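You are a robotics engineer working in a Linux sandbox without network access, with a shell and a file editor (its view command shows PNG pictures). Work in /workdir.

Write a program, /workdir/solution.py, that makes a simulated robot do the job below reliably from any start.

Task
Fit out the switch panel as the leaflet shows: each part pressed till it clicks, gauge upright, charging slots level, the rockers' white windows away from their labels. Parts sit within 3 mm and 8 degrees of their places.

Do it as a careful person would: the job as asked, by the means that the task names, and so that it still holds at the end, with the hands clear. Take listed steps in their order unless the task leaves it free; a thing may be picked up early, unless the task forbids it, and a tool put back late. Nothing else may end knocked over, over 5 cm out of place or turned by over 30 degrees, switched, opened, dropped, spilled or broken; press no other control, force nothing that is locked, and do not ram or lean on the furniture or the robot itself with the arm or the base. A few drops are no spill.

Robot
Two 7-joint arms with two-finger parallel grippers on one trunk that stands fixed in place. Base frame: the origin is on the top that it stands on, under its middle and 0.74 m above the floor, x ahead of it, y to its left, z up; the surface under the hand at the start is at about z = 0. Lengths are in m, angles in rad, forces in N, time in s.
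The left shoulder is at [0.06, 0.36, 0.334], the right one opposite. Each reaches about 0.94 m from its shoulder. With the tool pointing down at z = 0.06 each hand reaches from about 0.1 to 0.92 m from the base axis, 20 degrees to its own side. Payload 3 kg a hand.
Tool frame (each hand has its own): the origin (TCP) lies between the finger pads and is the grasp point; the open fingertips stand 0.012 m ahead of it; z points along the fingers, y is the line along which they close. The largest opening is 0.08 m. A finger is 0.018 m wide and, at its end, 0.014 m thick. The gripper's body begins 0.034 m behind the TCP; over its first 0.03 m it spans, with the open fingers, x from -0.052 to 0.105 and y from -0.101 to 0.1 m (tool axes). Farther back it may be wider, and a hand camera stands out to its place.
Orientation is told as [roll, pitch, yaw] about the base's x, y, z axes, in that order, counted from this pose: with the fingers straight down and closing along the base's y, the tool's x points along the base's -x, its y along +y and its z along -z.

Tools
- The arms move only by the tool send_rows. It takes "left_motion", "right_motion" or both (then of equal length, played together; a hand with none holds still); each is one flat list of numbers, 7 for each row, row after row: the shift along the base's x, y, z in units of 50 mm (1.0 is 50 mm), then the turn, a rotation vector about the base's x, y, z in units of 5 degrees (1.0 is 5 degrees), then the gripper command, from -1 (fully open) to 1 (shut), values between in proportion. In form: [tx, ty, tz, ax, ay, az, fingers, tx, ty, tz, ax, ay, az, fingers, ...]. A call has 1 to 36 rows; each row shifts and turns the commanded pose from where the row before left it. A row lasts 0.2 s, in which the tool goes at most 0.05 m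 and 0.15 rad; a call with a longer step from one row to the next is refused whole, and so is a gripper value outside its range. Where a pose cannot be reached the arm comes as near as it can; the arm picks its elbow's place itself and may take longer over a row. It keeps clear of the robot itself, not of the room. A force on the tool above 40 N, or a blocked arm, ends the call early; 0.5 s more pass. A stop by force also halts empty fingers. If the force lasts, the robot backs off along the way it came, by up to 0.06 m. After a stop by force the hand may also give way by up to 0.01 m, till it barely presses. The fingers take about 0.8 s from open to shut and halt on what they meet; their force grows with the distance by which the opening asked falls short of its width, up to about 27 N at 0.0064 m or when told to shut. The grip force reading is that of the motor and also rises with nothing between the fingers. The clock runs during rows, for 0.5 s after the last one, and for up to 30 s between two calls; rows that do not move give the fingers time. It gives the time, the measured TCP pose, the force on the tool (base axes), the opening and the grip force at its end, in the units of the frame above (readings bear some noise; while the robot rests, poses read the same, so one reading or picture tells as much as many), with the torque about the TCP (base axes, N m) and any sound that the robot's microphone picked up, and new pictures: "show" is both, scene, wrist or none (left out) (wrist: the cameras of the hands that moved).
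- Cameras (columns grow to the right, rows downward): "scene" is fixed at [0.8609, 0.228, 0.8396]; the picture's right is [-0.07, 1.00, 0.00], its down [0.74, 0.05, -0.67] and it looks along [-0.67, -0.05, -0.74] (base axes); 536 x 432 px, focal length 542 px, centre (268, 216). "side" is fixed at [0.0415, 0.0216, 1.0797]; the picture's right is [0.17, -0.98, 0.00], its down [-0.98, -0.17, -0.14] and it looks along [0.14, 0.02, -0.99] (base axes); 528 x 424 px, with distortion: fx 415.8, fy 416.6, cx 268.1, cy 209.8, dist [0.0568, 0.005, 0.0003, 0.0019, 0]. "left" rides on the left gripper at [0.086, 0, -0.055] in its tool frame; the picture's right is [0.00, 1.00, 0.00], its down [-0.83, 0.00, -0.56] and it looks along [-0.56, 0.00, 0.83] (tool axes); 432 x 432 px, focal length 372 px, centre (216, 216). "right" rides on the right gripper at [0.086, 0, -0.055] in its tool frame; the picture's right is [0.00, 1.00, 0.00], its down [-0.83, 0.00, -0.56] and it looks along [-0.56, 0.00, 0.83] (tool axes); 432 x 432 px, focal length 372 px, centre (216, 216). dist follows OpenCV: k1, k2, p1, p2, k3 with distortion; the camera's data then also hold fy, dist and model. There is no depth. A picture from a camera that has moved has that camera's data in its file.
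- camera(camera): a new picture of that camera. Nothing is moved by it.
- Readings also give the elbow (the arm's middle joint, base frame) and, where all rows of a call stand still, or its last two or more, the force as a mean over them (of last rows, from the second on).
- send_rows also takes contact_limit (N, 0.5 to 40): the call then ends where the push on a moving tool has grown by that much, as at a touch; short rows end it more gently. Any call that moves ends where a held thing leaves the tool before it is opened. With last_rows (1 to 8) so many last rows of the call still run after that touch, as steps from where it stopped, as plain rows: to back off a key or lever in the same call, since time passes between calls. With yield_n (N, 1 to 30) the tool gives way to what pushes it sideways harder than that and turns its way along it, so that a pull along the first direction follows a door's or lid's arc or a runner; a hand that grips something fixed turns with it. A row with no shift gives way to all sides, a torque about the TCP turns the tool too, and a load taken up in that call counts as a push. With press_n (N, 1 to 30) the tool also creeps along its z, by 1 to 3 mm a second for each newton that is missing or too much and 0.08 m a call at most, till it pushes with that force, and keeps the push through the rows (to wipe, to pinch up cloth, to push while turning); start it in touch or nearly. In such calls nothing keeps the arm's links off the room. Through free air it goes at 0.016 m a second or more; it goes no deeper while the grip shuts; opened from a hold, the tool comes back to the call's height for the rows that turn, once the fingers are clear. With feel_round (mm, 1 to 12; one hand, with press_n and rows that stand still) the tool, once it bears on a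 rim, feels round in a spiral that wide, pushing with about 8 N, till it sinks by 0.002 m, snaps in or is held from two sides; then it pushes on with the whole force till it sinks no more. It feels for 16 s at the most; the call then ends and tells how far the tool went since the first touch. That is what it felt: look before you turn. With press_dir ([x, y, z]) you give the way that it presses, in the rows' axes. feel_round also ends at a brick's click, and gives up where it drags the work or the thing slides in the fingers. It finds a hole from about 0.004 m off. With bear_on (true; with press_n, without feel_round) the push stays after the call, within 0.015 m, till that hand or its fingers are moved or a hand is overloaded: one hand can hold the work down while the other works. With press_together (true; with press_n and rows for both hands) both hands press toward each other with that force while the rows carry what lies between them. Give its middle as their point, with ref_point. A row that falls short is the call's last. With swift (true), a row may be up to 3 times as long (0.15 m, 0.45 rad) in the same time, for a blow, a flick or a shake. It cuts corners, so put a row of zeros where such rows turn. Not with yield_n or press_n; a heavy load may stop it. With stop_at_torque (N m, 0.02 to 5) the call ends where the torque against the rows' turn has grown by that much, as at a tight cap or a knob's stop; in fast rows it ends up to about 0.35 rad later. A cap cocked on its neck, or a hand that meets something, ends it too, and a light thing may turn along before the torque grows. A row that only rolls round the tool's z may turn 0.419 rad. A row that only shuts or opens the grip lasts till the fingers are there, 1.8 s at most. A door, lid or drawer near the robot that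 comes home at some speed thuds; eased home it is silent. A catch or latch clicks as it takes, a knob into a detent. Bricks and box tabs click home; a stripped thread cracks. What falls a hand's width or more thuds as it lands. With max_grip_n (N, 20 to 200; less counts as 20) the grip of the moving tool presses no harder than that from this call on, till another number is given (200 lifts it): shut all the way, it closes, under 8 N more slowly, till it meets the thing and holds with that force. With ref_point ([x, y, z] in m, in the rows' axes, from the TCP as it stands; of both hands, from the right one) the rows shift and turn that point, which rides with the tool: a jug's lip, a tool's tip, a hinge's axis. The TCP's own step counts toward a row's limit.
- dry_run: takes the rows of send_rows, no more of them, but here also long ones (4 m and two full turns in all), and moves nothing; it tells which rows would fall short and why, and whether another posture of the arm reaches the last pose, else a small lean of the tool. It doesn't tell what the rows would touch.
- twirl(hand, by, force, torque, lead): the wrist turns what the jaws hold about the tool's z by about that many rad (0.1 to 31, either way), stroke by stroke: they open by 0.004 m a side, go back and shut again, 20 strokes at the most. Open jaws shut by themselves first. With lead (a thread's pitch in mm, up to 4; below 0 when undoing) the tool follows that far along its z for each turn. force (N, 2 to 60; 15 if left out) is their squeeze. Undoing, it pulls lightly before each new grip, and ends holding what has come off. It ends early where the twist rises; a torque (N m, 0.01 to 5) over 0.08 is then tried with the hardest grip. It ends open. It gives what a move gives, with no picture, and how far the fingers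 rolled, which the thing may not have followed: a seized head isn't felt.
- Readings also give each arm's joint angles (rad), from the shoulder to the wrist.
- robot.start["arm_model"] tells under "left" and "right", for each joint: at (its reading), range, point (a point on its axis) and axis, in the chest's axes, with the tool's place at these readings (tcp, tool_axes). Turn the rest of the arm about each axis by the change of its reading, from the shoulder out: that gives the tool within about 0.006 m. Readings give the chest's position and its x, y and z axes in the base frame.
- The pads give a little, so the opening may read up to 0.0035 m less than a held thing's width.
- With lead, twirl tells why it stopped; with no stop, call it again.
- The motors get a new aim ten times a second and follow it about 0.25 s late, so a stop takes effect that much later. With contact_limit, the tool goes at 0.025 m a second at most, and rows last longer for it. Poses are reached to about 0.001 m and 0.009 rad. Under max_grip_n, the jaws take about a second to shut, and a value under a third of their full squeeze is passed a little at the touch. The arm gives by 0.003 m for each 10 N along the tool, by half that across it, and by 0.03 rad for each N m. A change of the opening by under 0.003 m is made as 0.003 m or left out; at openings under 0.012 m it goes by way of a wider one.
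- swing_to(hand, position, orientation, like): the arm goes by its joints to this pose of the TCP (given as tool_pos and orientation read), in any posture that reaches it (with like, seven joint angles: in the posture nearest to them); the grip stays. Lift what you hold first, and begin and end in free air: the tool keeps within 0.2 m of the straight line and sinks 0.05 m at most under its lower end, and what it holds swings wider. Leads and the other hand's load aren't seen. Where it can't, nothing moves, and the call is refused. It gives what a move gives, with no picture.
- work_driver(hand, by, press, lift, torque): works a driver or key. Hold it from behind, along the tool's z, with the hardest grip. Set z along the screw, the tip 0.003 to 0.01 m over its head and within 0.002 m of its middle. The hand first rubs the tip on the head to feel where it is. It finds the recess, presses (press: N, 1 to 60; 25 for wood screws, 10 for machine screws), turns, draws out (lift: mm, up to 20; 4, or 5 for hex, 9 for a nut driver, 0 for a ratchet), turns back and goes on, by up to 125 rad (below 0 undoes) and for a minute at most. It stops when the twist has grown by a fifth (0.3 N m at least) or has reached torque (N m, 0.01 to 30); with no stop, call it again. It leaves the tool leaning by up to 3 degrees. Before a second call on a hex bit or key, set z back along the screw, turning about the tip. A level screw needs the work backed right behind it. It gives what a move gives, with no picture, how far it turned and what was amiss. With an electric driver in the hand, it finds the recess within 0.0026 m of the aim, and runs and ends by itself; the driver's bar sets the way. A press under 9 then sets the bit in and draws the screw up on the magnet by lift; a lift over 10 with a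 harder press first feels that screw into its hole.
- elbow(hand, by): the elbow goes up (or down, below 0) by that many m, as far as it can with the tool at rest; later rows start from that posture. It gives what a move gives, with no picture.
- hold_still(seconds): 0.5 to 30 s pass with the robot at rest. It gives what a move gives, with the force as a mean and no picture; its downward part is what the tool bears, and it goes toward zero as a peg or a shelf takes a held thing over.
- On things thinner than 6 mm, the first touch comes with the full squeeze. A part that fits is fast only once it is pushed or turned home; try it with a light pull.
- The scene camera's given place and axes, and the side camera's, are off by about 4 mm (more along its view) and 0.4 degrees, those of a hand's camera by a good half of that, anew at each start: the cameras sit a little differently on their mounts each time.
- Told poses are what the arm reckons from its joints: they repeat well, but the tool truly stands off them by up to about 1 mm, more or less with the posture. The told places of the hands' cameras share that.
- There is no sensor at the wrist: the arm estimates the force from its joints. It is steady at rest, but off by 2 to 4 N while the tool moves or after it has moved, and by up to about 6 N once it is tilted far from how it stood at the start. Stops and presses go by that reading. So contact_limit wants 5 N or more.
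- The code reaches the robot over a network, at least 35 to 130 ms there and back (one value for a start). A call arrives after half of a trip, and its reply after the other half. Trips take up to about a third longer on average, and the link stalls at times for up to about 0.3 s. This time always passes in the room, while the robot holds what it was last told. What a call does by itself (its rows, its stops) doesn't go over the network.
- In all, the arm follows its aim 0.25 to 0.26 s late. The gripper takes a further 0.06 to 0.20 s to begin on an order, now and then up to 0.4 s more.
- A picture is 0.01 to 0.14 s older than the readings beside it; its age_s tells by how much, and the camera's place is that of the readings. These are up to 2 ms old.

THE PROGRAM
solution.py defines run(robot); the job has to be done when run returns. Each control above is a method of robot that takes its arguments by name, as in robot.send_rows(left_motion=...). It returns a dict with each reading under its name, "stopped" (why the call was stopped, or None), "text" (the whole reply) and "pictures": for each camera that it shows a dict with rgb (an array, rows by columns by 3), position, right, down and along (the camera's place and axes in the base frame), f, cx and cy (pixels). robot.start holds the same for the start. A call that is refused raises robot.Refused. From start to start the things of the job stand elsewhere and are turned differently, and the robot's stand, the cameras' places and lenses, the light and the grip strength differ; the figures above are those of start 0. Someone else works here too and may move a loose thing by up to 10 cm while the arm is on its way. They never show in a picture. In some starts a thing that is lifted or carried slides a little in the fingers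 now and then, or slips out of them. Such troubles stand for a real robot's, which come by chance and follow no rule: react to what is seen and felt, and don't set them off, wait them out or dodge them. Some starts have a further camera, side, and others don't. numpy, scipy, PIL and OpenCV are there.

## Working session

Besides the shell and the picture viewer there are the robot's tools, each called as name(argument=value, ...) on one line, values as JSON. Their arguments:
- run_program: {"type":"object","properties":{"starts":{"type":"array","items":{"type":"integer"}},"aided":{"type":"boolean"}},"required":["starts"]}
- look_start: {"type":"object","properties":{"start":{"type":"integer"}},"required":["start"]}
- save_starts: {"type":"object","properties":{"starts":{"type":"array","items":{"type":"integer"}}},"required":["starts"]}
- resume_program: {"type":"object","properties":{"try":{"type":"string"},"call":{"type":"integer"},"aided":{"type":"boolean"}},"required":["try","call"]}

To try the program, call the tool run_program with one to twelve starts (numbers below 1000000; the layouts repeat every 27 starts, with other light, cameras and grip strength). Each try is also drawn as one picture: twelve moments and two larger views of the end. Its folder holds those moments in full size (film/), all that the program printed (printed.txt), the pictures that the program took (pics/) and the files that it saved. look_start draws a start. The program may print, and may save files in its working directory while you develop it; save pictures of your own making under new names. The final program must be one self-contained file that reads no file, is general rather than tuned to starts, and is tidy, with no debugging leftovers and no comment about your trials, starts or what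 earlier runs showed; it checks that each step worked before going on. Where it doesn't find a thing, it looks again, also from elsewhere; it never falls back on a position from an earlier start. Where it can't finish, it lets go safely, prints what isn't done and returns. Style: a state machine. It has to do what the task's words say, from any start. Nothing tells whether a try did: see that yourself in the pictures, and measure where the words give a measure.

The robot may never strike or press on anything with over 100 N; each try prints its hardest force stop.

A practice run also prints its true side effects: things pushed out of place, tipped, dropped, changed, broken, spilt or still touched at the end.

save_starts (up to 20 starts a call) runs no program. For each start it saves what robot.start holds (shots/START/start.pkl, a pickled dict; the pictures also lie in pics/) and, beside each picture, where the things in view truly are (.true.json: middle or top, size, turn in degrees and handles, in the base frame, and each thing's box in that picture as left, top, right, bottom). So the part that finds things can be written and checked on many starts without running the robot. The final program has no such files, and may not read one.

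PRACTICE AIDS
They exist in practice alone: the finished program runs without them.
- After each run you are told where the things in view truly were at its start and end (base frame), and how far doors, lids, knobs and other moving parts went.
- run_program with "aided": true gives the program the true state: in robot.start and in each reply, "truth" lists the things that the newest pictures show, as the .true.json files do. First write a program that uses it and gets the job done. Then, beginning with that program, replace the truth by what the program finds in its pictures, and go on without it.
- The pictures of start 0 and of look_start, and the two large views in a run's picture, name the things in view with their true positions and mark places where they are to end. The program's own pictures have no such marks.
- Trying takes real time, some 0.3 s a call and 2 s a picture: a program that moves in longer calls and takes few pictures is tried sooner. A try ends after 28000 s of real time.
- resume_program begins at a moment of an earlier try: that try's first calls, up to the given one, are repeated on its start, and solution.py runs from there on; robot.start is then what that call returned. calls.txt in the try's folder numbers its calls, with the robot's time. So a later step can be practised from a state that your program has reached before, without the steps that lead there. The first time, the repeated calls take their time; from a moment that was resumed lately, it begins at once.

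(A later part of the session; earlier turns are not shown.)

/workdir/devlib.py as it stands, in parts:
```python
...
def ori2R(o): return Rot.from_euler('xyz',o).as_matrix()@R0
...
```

View /workdir/v/a.png

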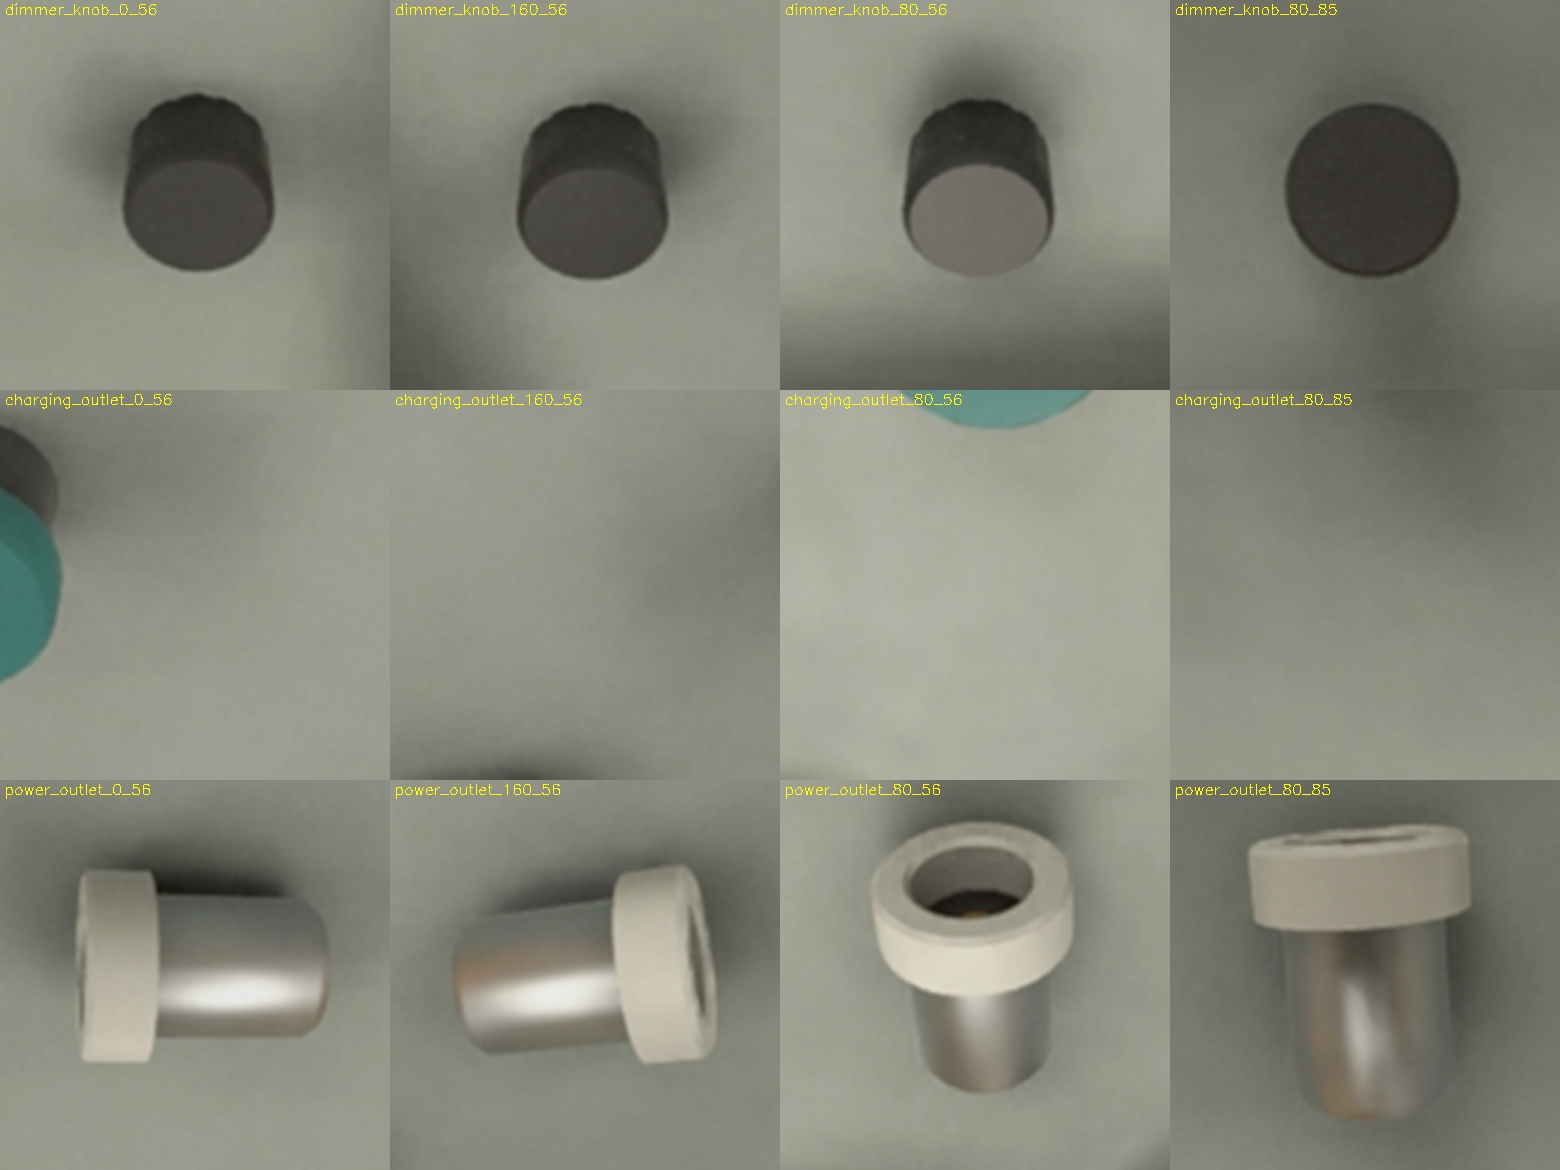

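View /workdir/v/b.png

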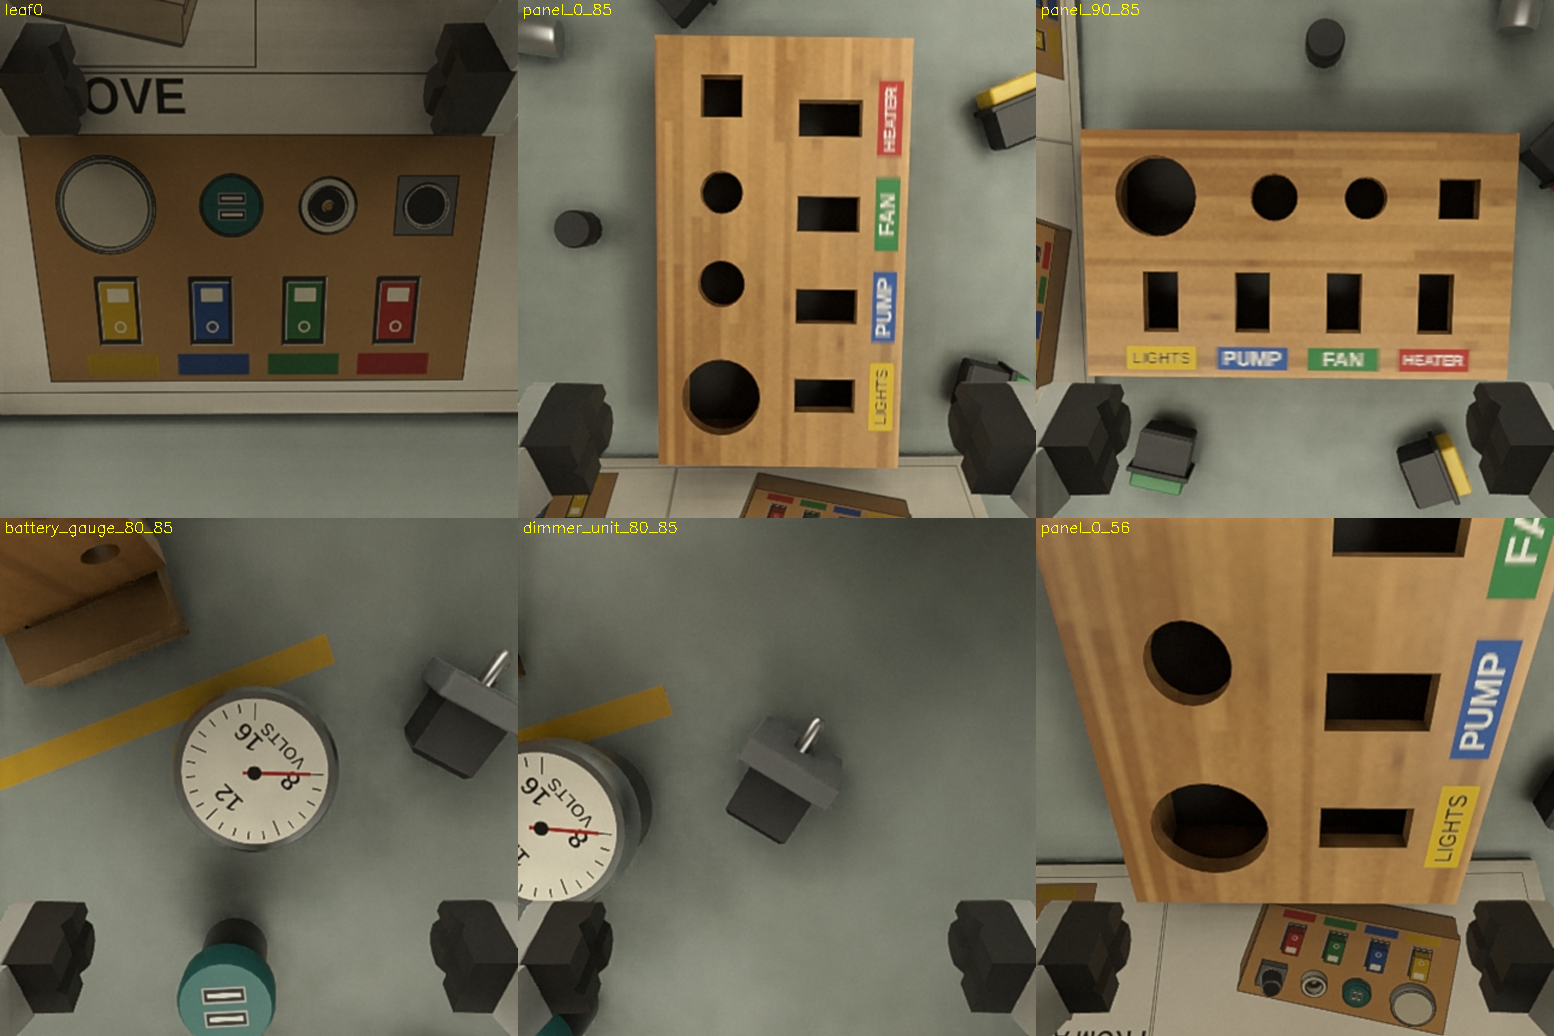

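```bash
cd /workdir; cat > t1.py <<'E'
import pickle,numpy as np,glob
from devlib import *
np.set_printoptions(precision=4,suppress=True,linewidth=200)
for s in range(0,27,2):
    d=pickle.load(open(f'shots/{s}/start.pkl','rb'))
    for c in ['left']:
        p=d['pictures'][c]; R=ori2R(d[c+'_orientation'])
        print(s,c,p['f'],p['cx'],p['cy'],p['rgb'].shape,p.get('dist'),R.T@(p['position']-d[c+'_tool_pos']),R.T@p['along'],'| scene',d['pictures']['scene']['f'],d['pictures']['scene'].get('model'),d['pictures']['side'].get('model'))
def zero(m):
    P=np.array(m['point']);A=np.array(m['axis']);t=np.array(m['tcp']);R=np.array(m['tool_axes']).T
    for i in range(6,-1,-1):
        r=Rot.from_rotvec(-A[i]/np.linalg.norm(A[i])*m['at'][i]).as_matrix()
        P[i+1:]=(P[i+1:]-P[i])@r.T+P[i];A[i+1:]=A[i+1:]@r.T;t=r@(t-P[i])+P[i];R=r@R
    return P,A,t,R
for s in [0,5]:
  d=pickle.load(open(f'shots/{s}/start.pkl','rb'))
  for h in ['left','right']:
    P,A,t,R=zero(d['arm_model'][h]); print(h);print(np.hstack([P,A]));print(t,R.ravel())
E
python3 t1.py
```

```text
0 left 371.5 216.0 216.0 (432, 432, 3) None [ 0.0865  0.0005 -0.0549] [-0.5633 -0.0001  0.8263] | scene 541.5 None radial
2 left 371.5 216.0 216.0 (432, 432, 3) None [ 0.0866 -0.0005 -0.0551] [-0.5621  0.0004  0.827 ] | scene 474.6 None radial
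4 left 371.5 216.0 216.0 (432, 432, 3) None [ 0.0865  0.0005 -0.0551] [-0.5619 -0.0009  0.8273] | scene 432.2 None radial
6 left 371.5 216.0 216.0 (432, 432, 3) None [ 0.0858  0.0007 -0.055 ] [-0.5622  0.0004  0.8269] | scene 519.8 None radial
8 left 371.5 216.0 216.0 (432, 432, 3) None [ 0.0847  0.     -0.0552] [-0.5619 -0.0004  0.8272] | scene 492.7 None radial
10 left 371.5 216.0 216.0 (432, 432, 3) None [ 0.0864  0.0001 -0.0548] [-0.5612 -0.0002  0.8277] | scene 414.4 None radial
12 left 371.5 216.0 216.0 (432, 432, 3) None [ 0.085  -0.0007 -0.055 ] [-0.5623  0.0015  0.8269] | scene 483.9 None radial
14 left 371.5 216.0 216.0 (432, 432, 3) None [ 0.0849  0.0011 -0.0547] [-0.5641  0.0001  0.8258] | scene 466.0 None radial
16 left 371.5 216.0 216.0 (432, 432, 3) None [ 0.0852  0.0002 -0.0546] [-0.5615  0.001   0.8275] | scene 532.8 None radial
18 left 371.5 216.0 216.0 (432, 432, 3) None [ 0.086  -0.0013 -0.0549] [-0.5616 -0.0009  0.8275] | scene 593.5 None radial
20 left 371.5 216.0 216.0 (432, 432, 3) None [ 0.0852  0.0009 -0.0549] [-0.5615 -0.0022  0.8274] | scene 512.4 None radial
22 left 371.5 216.0 216.0 (432, 432, 3) None [ 0.0868  0.0004 -0.055 ] [-0.5627 -0.0008  0.8267] | scene 540.5 None radial
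24 left 371.5 216.0 216.0 (432, 432, 3) None [ 0.0849 -0.0004 -0.0548] [-0.5623  0.0017  0.8269] | scene 490.2 None radial
26 left 371.5 216.0 216.0 (432, 432, 3) None [ 0.0868 -0.0006 -0.0545] [-0.5624 -0.0014  0.8268] | scene 522.8 None radial
left
[[ 0.06    0.36    0.      0.      0.     -1.    ]
 [ 0.06    0.36    0.      0.      1.      0.    ]
 [ 0.06    0.36    0.316  -0.     -0.     -1.    ]
 [ 0.1425  0.36    0.316   0.0002  1.     -0.    ]
 [ 0.0599  0.36    0.7001 -0.     -0.     -1.    ]
 [ 0.0599  0.36    0.7001  0.0002  1.     -0.    ]
 [-0.028   0.36    0.8071  0.     -0.     -1.    ]]
[-0.028   0.36    0.9071] [ 1.      0.0002 -0.     -0.0002  1.      0.      0.     -0.      1.    ]
right
[[ 0.06   -0.36    0.      0.      0.      1.    ]
 [ 0.06   -0.36    0.      0.      1.      0.    ]
 [ 0.06   -0.36    0.316  -0.0001  0.0001  1.    ]
 [ 0.1425 -0.36    0.3161 -0.      0.9999  0.    ]
 [ 0.06   -0.36    0.7001  0.0001 -0.      1.    ]
 [ 0.06   -0.36    0.7001  0.      1.      0.    ]
 [-0.028  -0.36    0.8071 -0.0001 -0.      1.    ]]
[-0.028  -0.36    0.9071] [ 1.      0.0001 -0.0001 -0.0001  1.     -0.      0.0001  0.      1.    ]
left
[[ 0.06    0.36    0.      0.      0.     -1.    ]
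 [ 0.06    0.36    0.      0.      1.      0.    ]
 [ 0.0601  0.36    0.3161 -0.0001 -0.0001 -1.    ]
 [ 0.1426  0.36    0.316   0.0001  1.      0.    ]
 [ 0.0601  0.36    0.6999 -0.0001 -0.     -1.    ]
 [ 0.0601  0.36    0.6999  0.0001  1.     -0.    ]
 [-0.028   0.36    0.8069 -0.     -0.     -1.    ]]
[-0.0279  0.36    0.9069] [ 1.      0.0002  0.     -0.0002  1.      0.     -0.     -0.      1.    ]
right
[[ 0.06   -0.36    0.      0.      0.      1.    ]
 [ 0.06   -0.36    0.     -0.0001  1.      0.    ]
 [ 0.06   -0.36    0.316  -0.      0.      1.    ]
 [ 0.1425 -0.36    0.316  -0.0001  1.     -0.    ]
 [ 0.06   -0.36    0.7    -0.      0.      1.    ]
 [ 0.06   -0.36    0.7    -0.0001  1.     -0.    ]
 [-0.028  -0.36    0.807  -0.0001 -0.      1.    ]]
[-0.028  -0.3601  0.907 ] [ 1.     -0.0001 -0.0001  0.0001  1.     -0.      0.0001  0.      1.    ]
```

```bash
cd /workdir; cat > t2.py <<'E'
import pickle,numpy as np,cv2
from devlib import *
CAPS=[ # link, a, b, r
(0,(-0.06,0,-0.28),(-0.01,0,-0.28),0.095),(0,(0,0,-0.28),(0,0,-0.19),0.07),
(1,(0,0,-0.19),(0,-0.03,-0.05),0.065),(1,(0,-0.07,0),(0,0,0),0.065),
(2,(0,0.07,0),(0,0,0),0.065),(2,(0,0.03,0.06),(0,0,0.19),0.065),
(3,(0,0,0.19),(0.06,0.04,0.29),0.062),(3,(0.0825,0.055,0.316),(0.0825,0,0.316),0.06),
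(4,(0.0825,-0.055,0.316),(0.0825,0,0.316),0.06),(4,(0.06,-0.04,0.34),(0,0,0.42),0.062),
(5,(0,0,0.42),(0,0.01,0.50),0.062),(5,(0,0.06,0.53),(0,0.09,0.64),0.04),(5,(0,0.075,0.70),(0,0.0,0.70),0.055),
(6,(0,-0.0,0.70),(-0.088,0,0.68),0.05),(6,(-0.088,0,0.665),(-0.088,0,0.76),0.048),
(7,(-0.088,0,0.77),(-0.088,0,0.79),0.048)]
def zero(m):
    P=np.array(m['point']);A=np.array(m['axis']);t=np.array(m['tcp']);R=np.array(m['tool_axes']).T
    for i in range(6,-1,-1):
        r=Rot.from_rotvec(-A[i]/np.linalg.norm(A[i])*m['at'][i]).as_matrix()
        P[i+1:]=(P[i+1:]-P[i])@r.T+P[i];A[i+1:]=A[i+1:]@r.T;t=r@(t-P[i])+P[i];R=r@R
    return P,A,t,R
def proj(c,X):
    R=np.array([c['right'],c['down'],c['along']]);Y=(np.array(X)-c['position'])@R.T
    return Y[...,:2]/Y[...,2:]*c['f']+[c['cx'],c['cy']],Y[...,2]
ims=[]
for s in [3,6,9,18,24,26]:
    d=pickle.load(open(f'shots/{s}/start.pkl','rb')); c=d['pictures']['scene']; im=c['rgb'][:,:,::-1].copy(); im=cv2.resize(im,None,fx=1.0,fy=1.0)
    mask=np.zeros(im.shape[:2],np.uint8)
    for h in ['left','right']:
        m=d['arm_model'][h];P,A,t,R=zero(m);S=P[0].copy()
        Ts=[(np.eye(3),np.zeros(3))]
        for i in range(7):
            r=Rot.from_rotvec(A[i]*m['at'][i]).as_matrix();Ra,pa=Ts[-1];Ts.append((Ra@r,pa+Ra@(P[i]-r@P[i])))
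        for l,a,b,r in CAPS:
            for u in np.linspace(0,1,8):
                X=Ts[l][0]@(S+np.array(a)*(1-u)+np.array(b)*u)+Ts[l][1]+[0,0,0.334]
                uv,z=proj(c,X)
                if z>0.1: cv2.circle(mask,tuple(int(v) for v in uv),int(r/z*c['f']),255,-1)
        Rt=Ts[7][0]@R;pt=Ts[7][0]@t+Ts[7][1]+[0,0,0.334]
        for lo,hi in [((-.032,-.103,-.1),(.032,.103,-.034)),((.06,-.022,-.085),(.105,.022,-.034))]:
            V=np.array([[x,y,z] for x in(lo[0],hi[0]) for y in(lo[1],hi[1]) for z in(lo[2],hi[2])])@Rt.T+pt
            uv,z=proj(c,V)
            if z.min()>0.1: cv2.polylines(im,[cv2.convexHull(uv.astype(np.int32))],True,(255,0,0),1)
    cs,_=cv2.findContours(mask,cv2.RETR_LIST,cv2.CHAIN_APPROX_NONE); cv2.drawContours(im,cs,-1,(0,0,255),1)
    for z in [0,0.05,0.1,0.15]:
        for x in [-0.1,-0.05,0,0.05]:
            uv,_=proj(c,[x,0,z]);cv2.circle(im,tuple(int(v) for v in uv),2,(0,255,0) if x else (0,255,255),-1)
    ims.append(im)
cv2.imwrite('v/a.png',np.vstack([np.hstack(ims[:3]),np.hstack(ims[3:])]))
E
python3 t2.py
```

```text
(no output)
```

View /workdir/v/a.png

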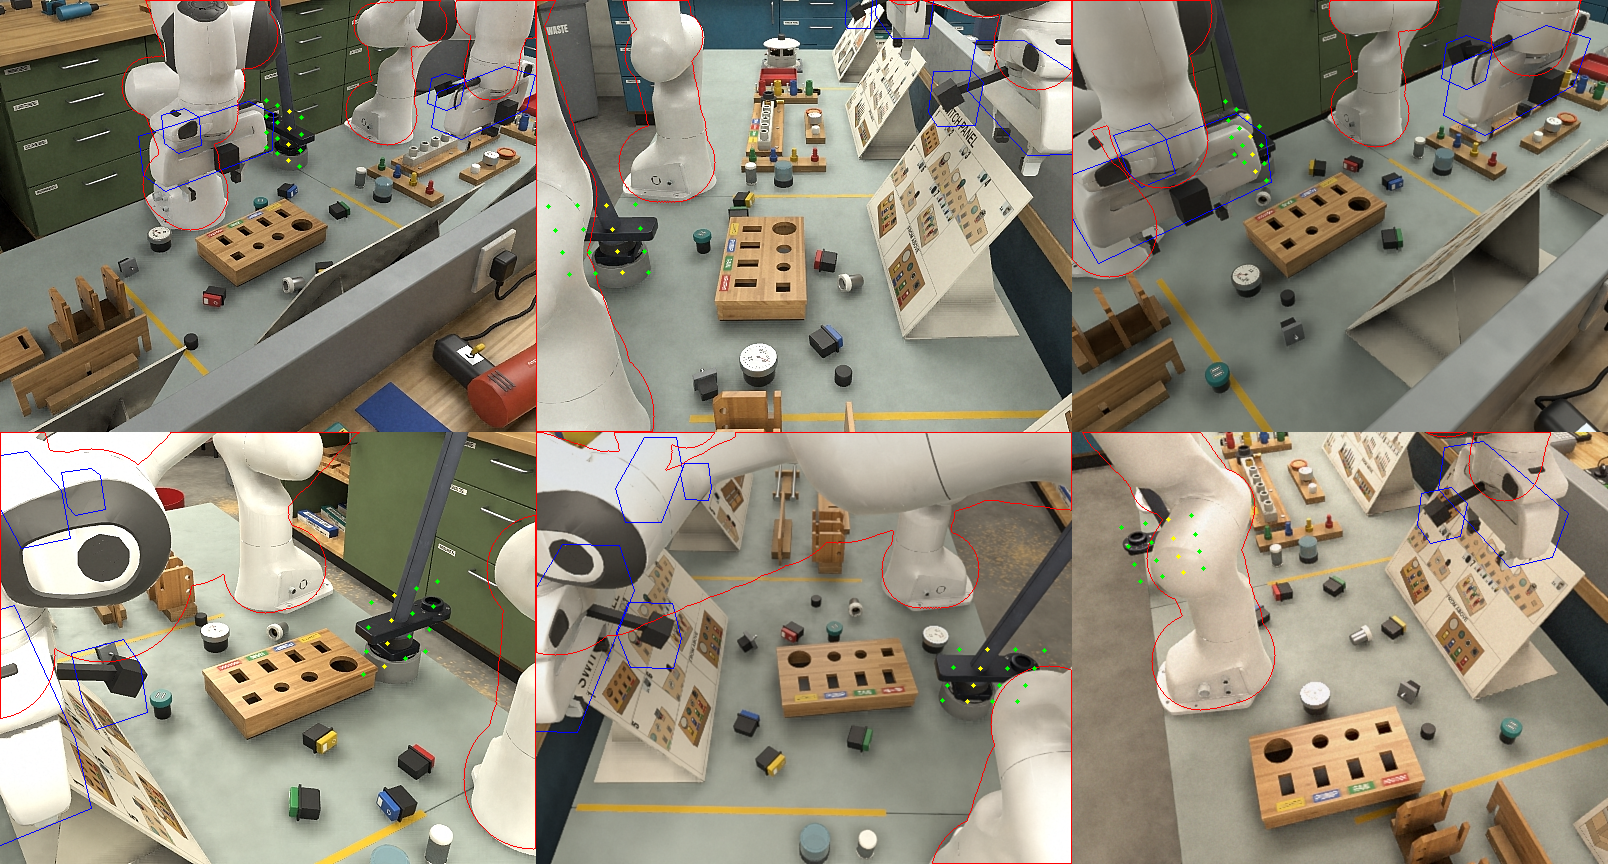

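```bash
mkdir -p /workdir/src; cd /workdir; cat > src/a_head.py <<'E'
"""Fit out the switch panel with two arms.

A state machine (class Job, at the end) surveys the bench with the hand cameras and then takes the
parts in the leaflet's order. A standing part is picked by its head. A lying one is picked by its
body and handed to the other hand, which takes its head. The part and its hole are measured in one
picture, and the part is lowered, pressed till it clicks and checked.

Poses are 4 x 4 matrices in the base frame. Lengths are in m, angles in rad, forces in N.
"""
import itertools
from dataclasses import dataclass, field

import cv2
import numpy as np
from scipy import ndimage
from scipy.spatial import cKDTree
from scipy.spatial.transform import Rotation

MM = 0.001
DEG = np.pi / 180


class Setback(Exception):
    """A step did not work; the state machine decides how to go on."""


# ======================================================================================= poses

def shift(x=0.0, y=0.0, z=0.0):
    T = np.eye(4)
    T[:3, 3] = x, y, z
    return T


def turn(axis, angle):
    """Turn about the axis 'x', 'y' or 'z'; an array of angles gives an array of poses."""
    i, j = {"x": (1, 2), "y": (2, 0), "z": (0, 1)}[axis]
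    T = np.broadcast_to(np.eye(4), np.shape(angle) + (4, 4)).copy()
    T[..., i, i] = T[..., j, j] = np.cos(angle)
    T[..., j, i] = np.sin(angle)
    T[..., i, j] = -np.sin(angle)
    return T


def pose(position, axes):
    T = shift(*position)
    T[:3, :3] = axes
    return T


def nudge(step):
    """The pose of a small step: three shifts, then a rotation vector."""
    return pose(step[:3], Rotation.from_rotvec(step[3:6]).as_matrix())


def step_of(T):
    return np.concatenate([T[:3, 3], Rotation.from_matrix(T[:3, :3]).as_rotvec()])


def inverse(T):
    return np.linalg.inv(T)


def carry(T, points):
    return points @ np.swapaxes(T[..., :3, :3], -1, -2) + (T[..., None, :3, 3] if T.ndim > 2 else T[:3, 3])


def gap(A, B):
    """Distance and angle between two poses."""
    step = step_of(inverse(A) @ B)
    return np.linalg.norm(step[:3]), np.linalg.norm(step[3:])


def between(A, B, share):
    spin = Rotation.from_matrix(B[:3, :3] @ A[:3, :3].T).as_rotvec()
    return pose(A[:3, 3] + share * (B[:3, 3] - A[:3, 3]), Rotation.from_rotvec(share * spin).as_matrix() @ A[:3, :3])


def unit(v):
    return v / (np.linalg.norm(v, axis=-1, keepdims=True) + 1e-12)


def wrap(angle):
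    return (angle + np.pi) % (2 * np.pi) - np.pi


def heading(T):
    return np.arctan2(T[1, 0], T[0, 0])


DOWN = turn("y", np.pi)  # the tool's axes at roll = pitch = yaw = 0


E
cat > src/c_arm.py <<'E'
# ================================================================================== kinematics

# The arm stretched straight up, from its shoulder: each joint's axis and a point on it.
JOINT_AXES = "zyzyzyz"
ELBOW, WRIST, TCP = np.array([[0.0825, 0, 0.316], [0, 0, 0.700], [-0.088, 0, 0.907]])
JOINT_POINTS = np.array([[0, 0, 0], [0, 0, 0], [0, 0, 0], ELBOW, WRIST, WRIST, TCP])
# The links in that posture as capsules: link, both ends, radius.
LINK_CAPSULES = [
    (1, (0, 0, -0.19), (0, -0.03, -0.05), 0.065), (1, (0, -0.07, 0), (0, 0, 0), 0.065),
    (2, (0, 0.07, 0), (0, 0, 0), 0.065), (2, (0, 0.03, 0.06), (0, 0, 0.19), 0.065),
    (3, (0, 0, 0.19), (0.06, 0.04, 0.29), 0.062), (3, (0.0825, 0.055, 0.316), ELBOW, 0.06),
    (4, (0.0825, -0.055, 0.316), ELBOW, 0.06), (4, (0.06, -0.04, 0.34), (0, 0, 0.42), 0.062),
    (5, (0, 0, 0.42), (0, 0.01, 0.50), 0.062), (5, (0, 0.06, 0.53), (0, 0.09, 0.64), 0.04),
    (5, (0, 0.075, 0.70), WRIST, 0.055), (6, WRIST, (-0.088, 0, 0.70), 0.05),
    (6, (-0.088, 0, 0.685), (-0.088, 0, 0.75), 0.048), (7, (-0.088, 0, 0.77), (-0.088, 0, 0.79), 0.048)]
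# The hand as capsules in the tool frame, for coarse checks.
HAND_CAPSULES = [
    ((0, -0.075, -0.068), (0, 0.075, -0.068), 0.042), ((-0.03, 0, -0.057), (-0.03, 0, -0.057), 0.034),
    ((0.03, 0, -0.10), (0.087, 0, -0.058), 0.03), ((0, -0.045, -0.008), (0, 0.045, -0.008), 0.024)]


def capsule_balls(a, b, radius):
    a, b = np.array(a, float), np.array(b, float)
    count = 1 + int(np.ceil(np.linalg.norm(b - a) / (0.8 * radius)))
    return [(*(a + share * (b - a)), radius) for share in np.linspace(0, 1, count)]


class Chain:
    """One arm's kinematics and shape. Joint angles q are in the robot's own signs."""

    def __init__(self, model, chest):
        self.shoulder = carry(chest, np.array(model["point"][0]))
        self.limits = np.array(model["range"])
        self.signs = np.array([np.sign(model["axis"][0][2]) if axis == "z" else 1.0 for axis in JOINT_AXES])
        balls = [(link, *ball) for link, *capsule in LINK_CAPSULES for ball in capsule_balls(*capsule)]
        balls += [(8, *ball) for capsule in HAND_CAPSULES for ball in capsule_balls(*capsule)]
        balls = np.array(balls)
        self.ball_links, self.ball_centres, self.ball_radii = balls[:, 0].astype(int), balls[:, 1:4], balls[:, 4]

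    def frames(self, q):
        """For postures (n, 7), the poses (n, 9, 4, 4) of the foot, the seven links and the tool."""
        angles = np.atleast_2d(q) * self.signs
        frames = [np.broadcast_to(shift(*self.shoulder), (len(angles), 4, 4))]
        for axis, point, angle in zip(JOINT_AXES, JOINT_POINTS, angles.T):
            frames.append(frames[-1] @ (shift(*point) @ turn(axis, angle) @ shift(*-point)))
        frames.append(frames[-1] @ shift(*TCP))
        return np.stack(frames, 1)

    def tool(self, q):
        return self.frames(q)[0, 8]

    def balls(self, q):
        frames = self.frames(q)[:, self.ball_links]
        return np.einsum("nbij,bj->nbi", frames[..., :3, :3], self.ball_centres) + frames[..., :3, 3]

    def slack(self, q):
        """How far the nearest joint is from its limit."""
        return np.minimum(q - self.limits[:, 0], self.limits[:, 1] - q).min(-1)

    def postures(self, T, slack=0.08):
        """Postures that put the tool at T, solved in closed form for a fan of last-joint angles."""
        a7 = np.tile(np.linspace(*self.limits[6], 72) * self.signs[6], 2)
        R6 = (T @ turn("z", -a7))[:, :3, :3]
        reach = T[:3, 3] - R6 @ (TCP - WRIST) - self.shoulder
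        upper, fore = ELBOW, WRIST - ELBOW
        cosine = ((reach ** 2).sum(1) - upper @ upper - fore @ fore) / (2 * np.linalg.norm(upper) * np.linalg.norm(fore))
        a4 = np.arctan2(upper[0], upper[2]) - np.arctan2(fore[0], fore[2]) + np.arccos(np.clip(cosine, -1, 1))
        in4 = turn("y", -a4)[:, :3, :3] @ upper + fore
        in6 = np.einsum("nji,nj->ni", R6, reach)
        ratio = in4[:, 2] / np.hypot(in6[:, 0], in6[:, 2])
        a6 = np.repeat([1, -1], len(a7) // 2) * np.arccos(np.clip(ratio, -1, 1)) - np.arctan2(in6[:, 0], in6[:, 2])
        in5 = np.einsum("nij,nj->ni", turn("y", a6)[:, :3, :3], in6)
        a5 = np.arctan2(0, in4[:, 0]) - np.arctan2(in5[:, 1], in5[:, 0])
        R3 = R6 @ (turn("y", -a6) @ turn("z", -a5) @ turn("y", -a4))[:, :3, :3]
        a1, a2, a3 = np.arctan2(R3[:, 1, 2], R3[:, 0, 2]), np.arccos(np.clip(R3[:, 2, 2], -1, 1)), np.arctan2(R3[:, 2, 1], -R3[:, 2, 0])
        solved = (abs(cosine) < 1) & (abs(ratio) < 1)
        angles = np.vstack([np.column_stack([a1, a2, a3, a4, a5, a6, a7])[solved],
                            np.column_stack([a1 + np.pi, -a2, a3 + np.pi, a4, a5, a6, a7])[solved]])
        middle = self.limits.mean(1)
        q = middle + wrap(angles * self.signs - middle)
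        return q[self.slack(q) > slack]

    def follow(self, q, T):
        """Bring postures (n, 7) to a nearby tool pose by the least joint motion; also tells which arrived."""
        q = np.array(np.atleast_2d(q))
        axes = np.array([np.eye(3)["xyz".index(axis)] for axis in JOINT_AXES]) * self.signs[:, None]
        for _ in range(25):
            frames = self.frames(q)
            links, tool = frames[:, 1:8], frames[:, 8]
            spin = Rotation.from_matrix(T[:3, :3] @ tool[:, :3, :3].transpose(0, 2, 1)).as_rotvec()
            error = np.hstack([T[:3, 3] - tool[:, :3, 3], 0.3 * spin])
            size = np.linalg.norm(error, axis=1)
            if size.max() < 2e-4:
                break
            along = np.einsum("nkij,kj->nki", links[..., :3, :3], axes)
            lever = tool[:, None, :3, 3] - np.einsum("nkij,kj->nki", links[..., :3, :3], JOINT_POINTS) - links[..., :3, 3]
            J = np.concatenate([np.cross(along, lever), 0.3 * along], 2)
            error *= np.minimum(1, 0.03 / (size + 1e-9))[:, None]
            q += (J @ np.linalg.solve(J.transpose(0, 2, 1) @ J + 1e-5 * np.eye(6), error[..., None]))[..., 0]
        return q, size < 5e-4


E
cat > devlog.py <<'E'
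"""development only: records every call and reply"""
import pickle,time
class Rec:
    def __init__(s,robot):
        s._r=robot; s.start=robot.start; s.Refused=robot.Refused; s._f=open('log.pkl','wb'); pickle.dump(('start',None,robot.start),s._f); s._f.flush(); s.n=0; s.tag=None
    def __getattr__(s,name):
        def call(**k):
            s.n+=1
            try: o=getattr(s._r,name)(**k)
            except s.Refused as e:
                pickle.dump((name,k,{'refused':str(e),'tag':s.tag}),s._f); s._f.flush(); raise
            o['tag']=s.tag
            pickle.dump((name,k,o),s._f); s._f.flush(); return o
        return call
def load(d):
    out=[]
    with open(d+'/log.pkl','rb') as f:
        while True:
            try: out.append(pickle.load(f))
            except EOFError: return out
E
cat > build.sh <<'E'
cd /workdir; cat $(ls src/[a-y]_*.py | sort) > core.py; python3 -c "import core"
E
sh build.sh; cat > t3.py <<'E'
from core import *
import pickle,time
np.set_printoptions(precision=3,suppress=True,linewidth=200)
d=pickle.load(open('shots/0/start.pkl','rb'))
for h in ['left','right']:
    c=Chain(d['arm_model'][h],shift(*d['chest position']))
    q=np.array(d[h+'_joint angles']);T=c.tool(q);print(T[:3,3],d[h+'_tool_pos'],len(c.ball_radii))
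    t=time.time();Q=c.postures(T);print(len(Q),time.time()-t,max(gap(c.tool(x),T)[0] for x in Q),max(gap(c.tool(x),T)[1] for x in Q),Q[np.argmin(np.linalg.norm(Q-q,axis=1))],q)
    t=time.time();print(c.follow(q,shift(0,0,-0.1)@T),time.time()-t)
E
python3 t3.py
```

```text
[0.486 0.464 0.271] [0.4861, 0.4635, 0.2702] 65
43 0.000568389892578125 5.551115123125783e-16 8.643126798962091e-16 [-0.339 -0.249  0.1    2.515  0.03   0.873 -0.261] [-0.276 -0.248  0.038  2.515  0.01   0.873 -0.246]
(array([[-0.278, -0.04 ,  0.041,  2.6  ,  0.   ,  0.58 , -0.238]]), array([ True])) 0.0014042854309082031
[ 0.568 -0.04   0.285] [0.5673, -0.0402, 0.285] 65
34 0.0003566741943359375 7.776515945702112e-16 1.4442257562827967e-15 [ 0.655  0.199 -0.099  1.936  0.024  1.007  0.545] [ 0.482  0.199  0.084  1.936 -0.019  1.007  0.574]
(array([[ 0.486,  0.336,  0.079,  2.021, -0.036,  0.786,  0.585]]), array([ True])) 0.0012347698211669922
```

```bash
cd /workdir; cat > dev2.py <<'E'
from core import *
from devlog import Rec
import time
np.set_printoptions(precision=4,suppress=True,linewidth=200)
CAM=pose([0.086,0,-0.055],np.array([[0,1,0],[-0.8267,0,-0.5627],[-0.5627,0,0.8267]]).T)
u,_,vt=np.linalg.svd(CAM[:3,:3]); CAM[:3,:3]=u@vt
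def look(target,yaw,el,dist):
    yaw*=DEG; el*=DEG
    a=np.array([np.cos(yaw)*np.cos(el),np.sin(yaw)*np.cos(el),-np.sin(el)]); r=np.array([-np.sin(yaw),np.cos(yaw),0])
    return pose(np.array(target)-a*dist,np.column_stack([r,np.cross(a,r),a]))@inverse(CAM)
class D:
    def __init__(s,robot):
        s.r=Rec(robot); s.st=dict(robot.start); s.g={'left':-1,'right':-1}
        import pickle
        m=robot.start.get('arm_model') or pickle.load(open('/workdir/shots/0/start.pkl','rb'))['arm_model']
        s.c={h:Chain(m[h],shift(0,0,0.334)) for h in s.g}
    def up(s,o):
        s.st.update(o)
        if o.get('stopped'): print('   STOP',o['stopped'])
        return o
    def T(s,h): return pose(s.st[h+'_tool_pos'],Rotation.from_euler('xyz',s.st[h+'_orientation']).as_matrix()@DOWN[:3,:3])
    def q(s,h): return np.array(s.st[h+'_joint angles'])
    def best(s,h,T):
        Q=s.c[h].postures(T,0.12)
        if not len(Q): return None
        cost=np.linalg.norm((Q-s.q(h))*[1,1,1,1,1,1,.3],axis=1)+np.linalg.norm(Q[:,[2,4]],axis=1)
        return Q[np.argmin(cost)]
    def swing(s,h,T,q=None):
        if q is None: q=s.best(h,T)
        if q is None: print('no ik');return None
        t=s.st['clock']; q0=s.q(h)
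        try: o=s.up(s.r.swing_to(hand=h,position=T[:3,3].tolist(),orientation=Rotation.from_matrix(T[:3,:3]@DOWN[:3,:3]).as_euler('xyz').tolist(),like=q.tolist()))
        except s.r.Refused as e: print('REFUSED',e); return None
        print(f'swing {h} dq {abs(q-q0).max():.2f} t {o["clock"]-t:.1f} qerr {abs(s.q(h)-q).max():.3f} gap {np.array(gap(T,s.T(h)))}')
        return o
    def rows(s,h,T,v=0.045,w=0.14,g=None):
        if g is not None: s.g[h]=g
        A=s.T(h); d=T[:3,3]-A[:3,3]; rv=Rotation.from_matrix(T[:3,:3]@A[:3,:3].T).as_rotvec()
        n=int(max(1,np.ceil(np.linalg.norm(d)/v),np.ceil(np.linalg.norm(rv)/w)))
        return [float(x) for x in list(d/n/0.05)+list(rv/n/5/DEG)+[s.g[h]]]*n
    def line(s,h,T,v=0.045,w=0.14,g=None,**k):
        q0=s.q(h); rows=s.rows(h,T,v,w,g); t=s.st['clock']
        for i in range(0,len(rows),252):
            o=s.up(s.r.send_rows(**{h+'_motion':rows[i:i+252]},**k))
            if o.get('stopped'): break
        print(f'line {h} t {o["clock"]-t:.1f} gap {np.array(gap(T,s.T(h)))} q-pred {abs(s.c[h].follow(q0,T)[0][0]-s.q(h)).max():.3f} F {o[h+"_contact_force"]} w {o[h+"_width"]}', [k for k in o if 'sound' in k or 'heard' in k])
        return o
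    def grip(s,h,w,n=1,**k):
        s.g[h]=float(np.clip(1-w/0.04,-1,1)); o=s.up(s.r.send_rows(**{h+'_motion':[0,0,0,0,0,0,s.g[h]]*n},**k)); print('grip',h,w,o[h+'_width'],o[h+'_finger_force']); return o
    def pic(s,h,tag):
        s.r.tag=(tag,h,s.T(h) if h in s.g else None,s.st.get(h+'_width')); o=s.r.camera(camera=h); s.r.tag=None; return o
E
cat > solution.py <<'E'
import sys
sys.path.insert(0,'/workdir')
from dev2 import *
def run(robot):
    d=D(robot)
    def truth():
        return {t['name']:t for t in d.r.camera(camera='side')['truth']}
    TT={t['name']:t for t in robot.start['truth']}
    park={'left':shift(0.35,0.6,0.4)@DOWN,'right':shift(0.35,-0.6,0.4)@DOWN}
    for h in park: d.line(h,shift(0,0,0.1)@d.T(h)); d.swing(h,park[h])
    def views(h,name,c,lst):
        for yaw,el,dist in lst:
            T=look(c,yaw,el,dist)
            if d.swing(h,shift(0,0,0.08)@T) is None: continue
            d.line(h,T); d.pic(h,f'{name}_{yaw}_{el}'); d.line(h,shift(0,0,0.08)@T)
    h='right'
    d.swing(h,shift(0.35,0,0.3)@DOWN)
    c=np.array([0.352,0.154,0.051])
    views(h,'panel',c,[(0,88,.27),(90,88,.27),(180,70,.27),(90,56,.25),(0,56,.25),(-60,65,.25)])
    views(h,'panel',c+[-0.06,0,0],[(0,80,.17),(120,56,.16)])
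    views(h,'panel',c+[0.05,0,0],[(60,80,.17),(150,56,.16)])
    L=[(0,88,.15),(0,50,.15),(60,50,.15),(120,50,.15),(180,50,.15),(-60,50,.15),(200,75,.15)]
    views(h,'yellow',TT['yellow rocker switch']['centre'],L)
    d.swing(h,shift(0.35,0,0.3)@DOWN)
    views(h,'knob',TT['dimmer knob']['centre'],[(0,88,.15),(0,45,.15),(90,45,.15),(180,55,.15)])
    d.swing(h,shift(0.35,0,0.3)@DOWN);d.swing(h,park[h])
    h='left'
    d.swing(h,shift(0.35,0,0.3)@DOWN)
    L=[(0,88,.15),(0,50,.15),(60,50,.15),(-120,50,.15),(180,50,.15),(-60,50,.15),(-90,75,.15)]
    for n in ['power outlet','charging outlet','battery gauge','dimmer unit']:
        d.swing(h,shift(*TT[n]['centre'][:2],0.25)@DOWN)
        TT.update({t['name']:t for t in d.pic(h,'x')['truth']})
        c=np.array(TT[n]['centre']); 
        if n=='battery gauge': c[2]+=0.02
        views(h,n.split()[0],c,L)
E
```

```text
(no output)
```

run_program(starts=[0], aided=true)

```text
start 0: the program ran to its end; ended at 204 s after 177 calls; force stops 0; side effects: none; picture: runs/005_start0/film.png
truly, at the start (base frame, m): switch panel middle [0.352, 0.154, 0.026], turned 179.0 degrees; battery gauge middle [0.222, -0.199, 0.02], turned -66.0 degrees; charging outlet middle [0.272, -0.069, 0.021], turned -17.0 degrees; power outlet middle [0.205, -0.013, 0.015], turned 84.0 degrees; dimmer unit middle [0.143, -0.192, 0.016], turned 42.0 degrees; dimmer knob middle [0.334, 0.014, 0.01], turned 48.0 degrees; yellow rocker switch middle [0.255, 0.312, 0.012], turned 22.0 degrees; blue rocker switch middle [0.083, 0.134, 0.012], turned -175.0 degrees; green rocker switch middle [0.449, 0.301, 0.012], turned -103.0 degrees; red rocker switch middle [0.171, 0.088, 0.012], turned -46.0 degrees; leaflet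 middle [0.597, 0.08, 0.133], turned -90.0 degrees; red hose tail middle [0.381, 0.54, 0.031], turned -90.0 degrees; yellow hose tail middle [0.327, 0.54, 0.031], turned -90.0 degrees; strainer bowl middle [0.3, 0.455, 0.028], turned -90.0 degrees; hose tail holder middle [0.3, 0.54, 0.01], turned -90.0 degrees; blue hose tail middle [0.273, 0.54, 0.031], turned -90.0 degrees
truly, at the end (base frame, m): switch panel middle [0.352, 0.154, 0.026], turned 179.0 degrees; battery gauge middle [0.222, -0.199, 0.02], turned -66.0 degrees; charging outlet middle [0.272, -0.069, 0.021], turned -17.0 degrees; power outlet middle [0.205, -0.013, 0.015], turned 84.0 degrees; dimmer unit middle [0.143, -0.192, 0.016], turned 42.0 degrees; dimmer knob middle [0.334, 0.014, 0.01], turned 48.0 degrees; yellow rocker switch middle [0.255, 0.312, 0.012], turned 22.0 degrees; blue rocker switch middle [0.083, 0.134, 0.012], turned -175.0 degrees; green rocker switch middle [0.449, 0.301, 0.012], turned -103.0 degrees; red rocker switch middle [0.171, 0.088, 0.012], turned -46.0 degrees; rack upright middle [0.267, -0.278, 0.058], turned -90.0 degrees; rack upright middle [0.267, -0.33, 0.058], turned -90.0 degrees; upright holder middle [0.26, -0.33, 0.012], turned -90.0 degrees; rack upright middle [0.267, -0.382, 0.058], turned -90.0 degrees; rack back board middle [0.39, -0.395, 0.049], turned -90.0 degrees; back board holder middle [0.39, -0.395, 0.012], turned -90.0 degrees
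wing left dq 2.31 t 3.9 qerr 0.232 gap [0.0003 0.0048]
line left t 1.0 gap [0.0005 0.0062] q-pred 0.028 F [-1.6, 0.9, -0.9] w 0.08 []
line left t 1.0 gap [0.0004 0.0064] q-pred 0.042 F [-0.3, 0.6, 0.7] w 0.08 []
swing left dq 0.59 t 1.6 qerr 0.035 gap [0.0004 0.0055]
line left t 0.9 gap [0.0004 0.0056] q-pred 0.014 F [-0.8, -0.1, -0.5] w 0.08 []
line left t 1.1 gap [0.0004 0.0055] q-pred 0.020 F [0.3, -0.6, -0.4] w 0.08 []
swing left dq 1.62 t 2.9 qerr 0.024 gap [0.0005 0.0036]
swing left dq 0.52 t 1.6 qerr 0.007 gap [0.0006 0.0052]
line left t 1.0 gap [0.0007 0.0071] q-pred 0.015 F [-0.2, 0.0, 0.3] w 0.08 []
line left t 1.0 gap [0.0009 0.008 ] q-pred 0.010 F [-1.2, 2.2, 1.8] w 0.08 []
swing left dq 0.70 t 1.8 qerr 0.015 gap [0.0006 0.0058]
line left t 0.9 gap [0.0002 0.007 ] q-pred 0.011 F [-0.6, -0.1, -0.4] w 0.08 []
line left t 1.1 gap [0.0006 0.0058] q-pred 0.005 F [-0.7, 1.8, 1.0] w 0.08 []
REFUSED it found no way there; nothing moved
swing left dq 2.35 t 4.0 qerr 0.009 gap [0.0003 0.0074]
line left t 1.0 gap [0.0009 0.006 ] q-pred 0.020 F [-1.2, 1.1, -1.1] w 0.08 []
line left t 1.0 gap [0.0011 0.0056] q-pred 0.014 F [-0.7, 1.1, 1.0] w 0.08 []
swing left dq 1.06 t 2.2 qerr 0.059 gap [0.0004 0.0008]
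line left t 1.0 gap [0.0006 0.0017] q-pred 0.016 F [-0.5, 2.2, 0.3] w 0.08 []
line left t 1.0 gap [0.0013 0.003 ] q-pred 0.023 F [-1.2, 1.5, 0.6] w 0.08 []
swing left dq 2.24 t 3.8 qerr 0.034 gap [0.0004 0.0013]
line left t 1.0 gap [0.0007 0.0015] q-pred 0.009 F [-0.9, 1.6, -0.6] w 0.08 []
line left t 1.1 gap [0.0008 0.0025] q-pred 0.011 F [-1.3, 2.0, -0.3] w 0.08 []
REFUSED it found no way there; nothing moved
REFUSED it found no way there; nothing moved
swing left dq 0.60 t 1.8 qerr 0.007 gap [0.0004 0.0046]
line left t 1.0 gap [0.0008 0.0064] q-pred 0.012 F [-1.2, 0.4, 0.7] w 0.08 []
line left t 1.0 gap [0.0011 0.008 ] q-pred 0.010 F [-2.0, 1.0, -0.5] w 0.08 []
REFUSED it found no way there; nothing moved
REFUSED it found no way there; nothing moved
swing left dq 1.62 t 3.1 qerr 0.031 gap [0.0006 0.0048]
line left t 1.0 gap [0.0009 0.0051] q-pred 0.016 F [-1.5, 1.4, 0.7] w 0.08 []
line left t 1.0 gap [0.0007 0.007 ] q-pred 0.020 F [-0.4, 1.6, -0.9] w 0.08 []
REFUSED it found no way there; nothing moved
swing left dq 1.22 t 2.5 qerr 0.008 gap [0.0004 0.0038]
line left t 1.0 gap [0.0002 0.005 ] q-pred 0.017 F [1.0, 0.3, -2.0] w 0.08 []
line left t 1.1 gap [0.001 0.006] q-pred 0.011 F [-1.0, 2.3, -0.9] w 0.08 []
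REFUSED it found no way there; nothing moved
```

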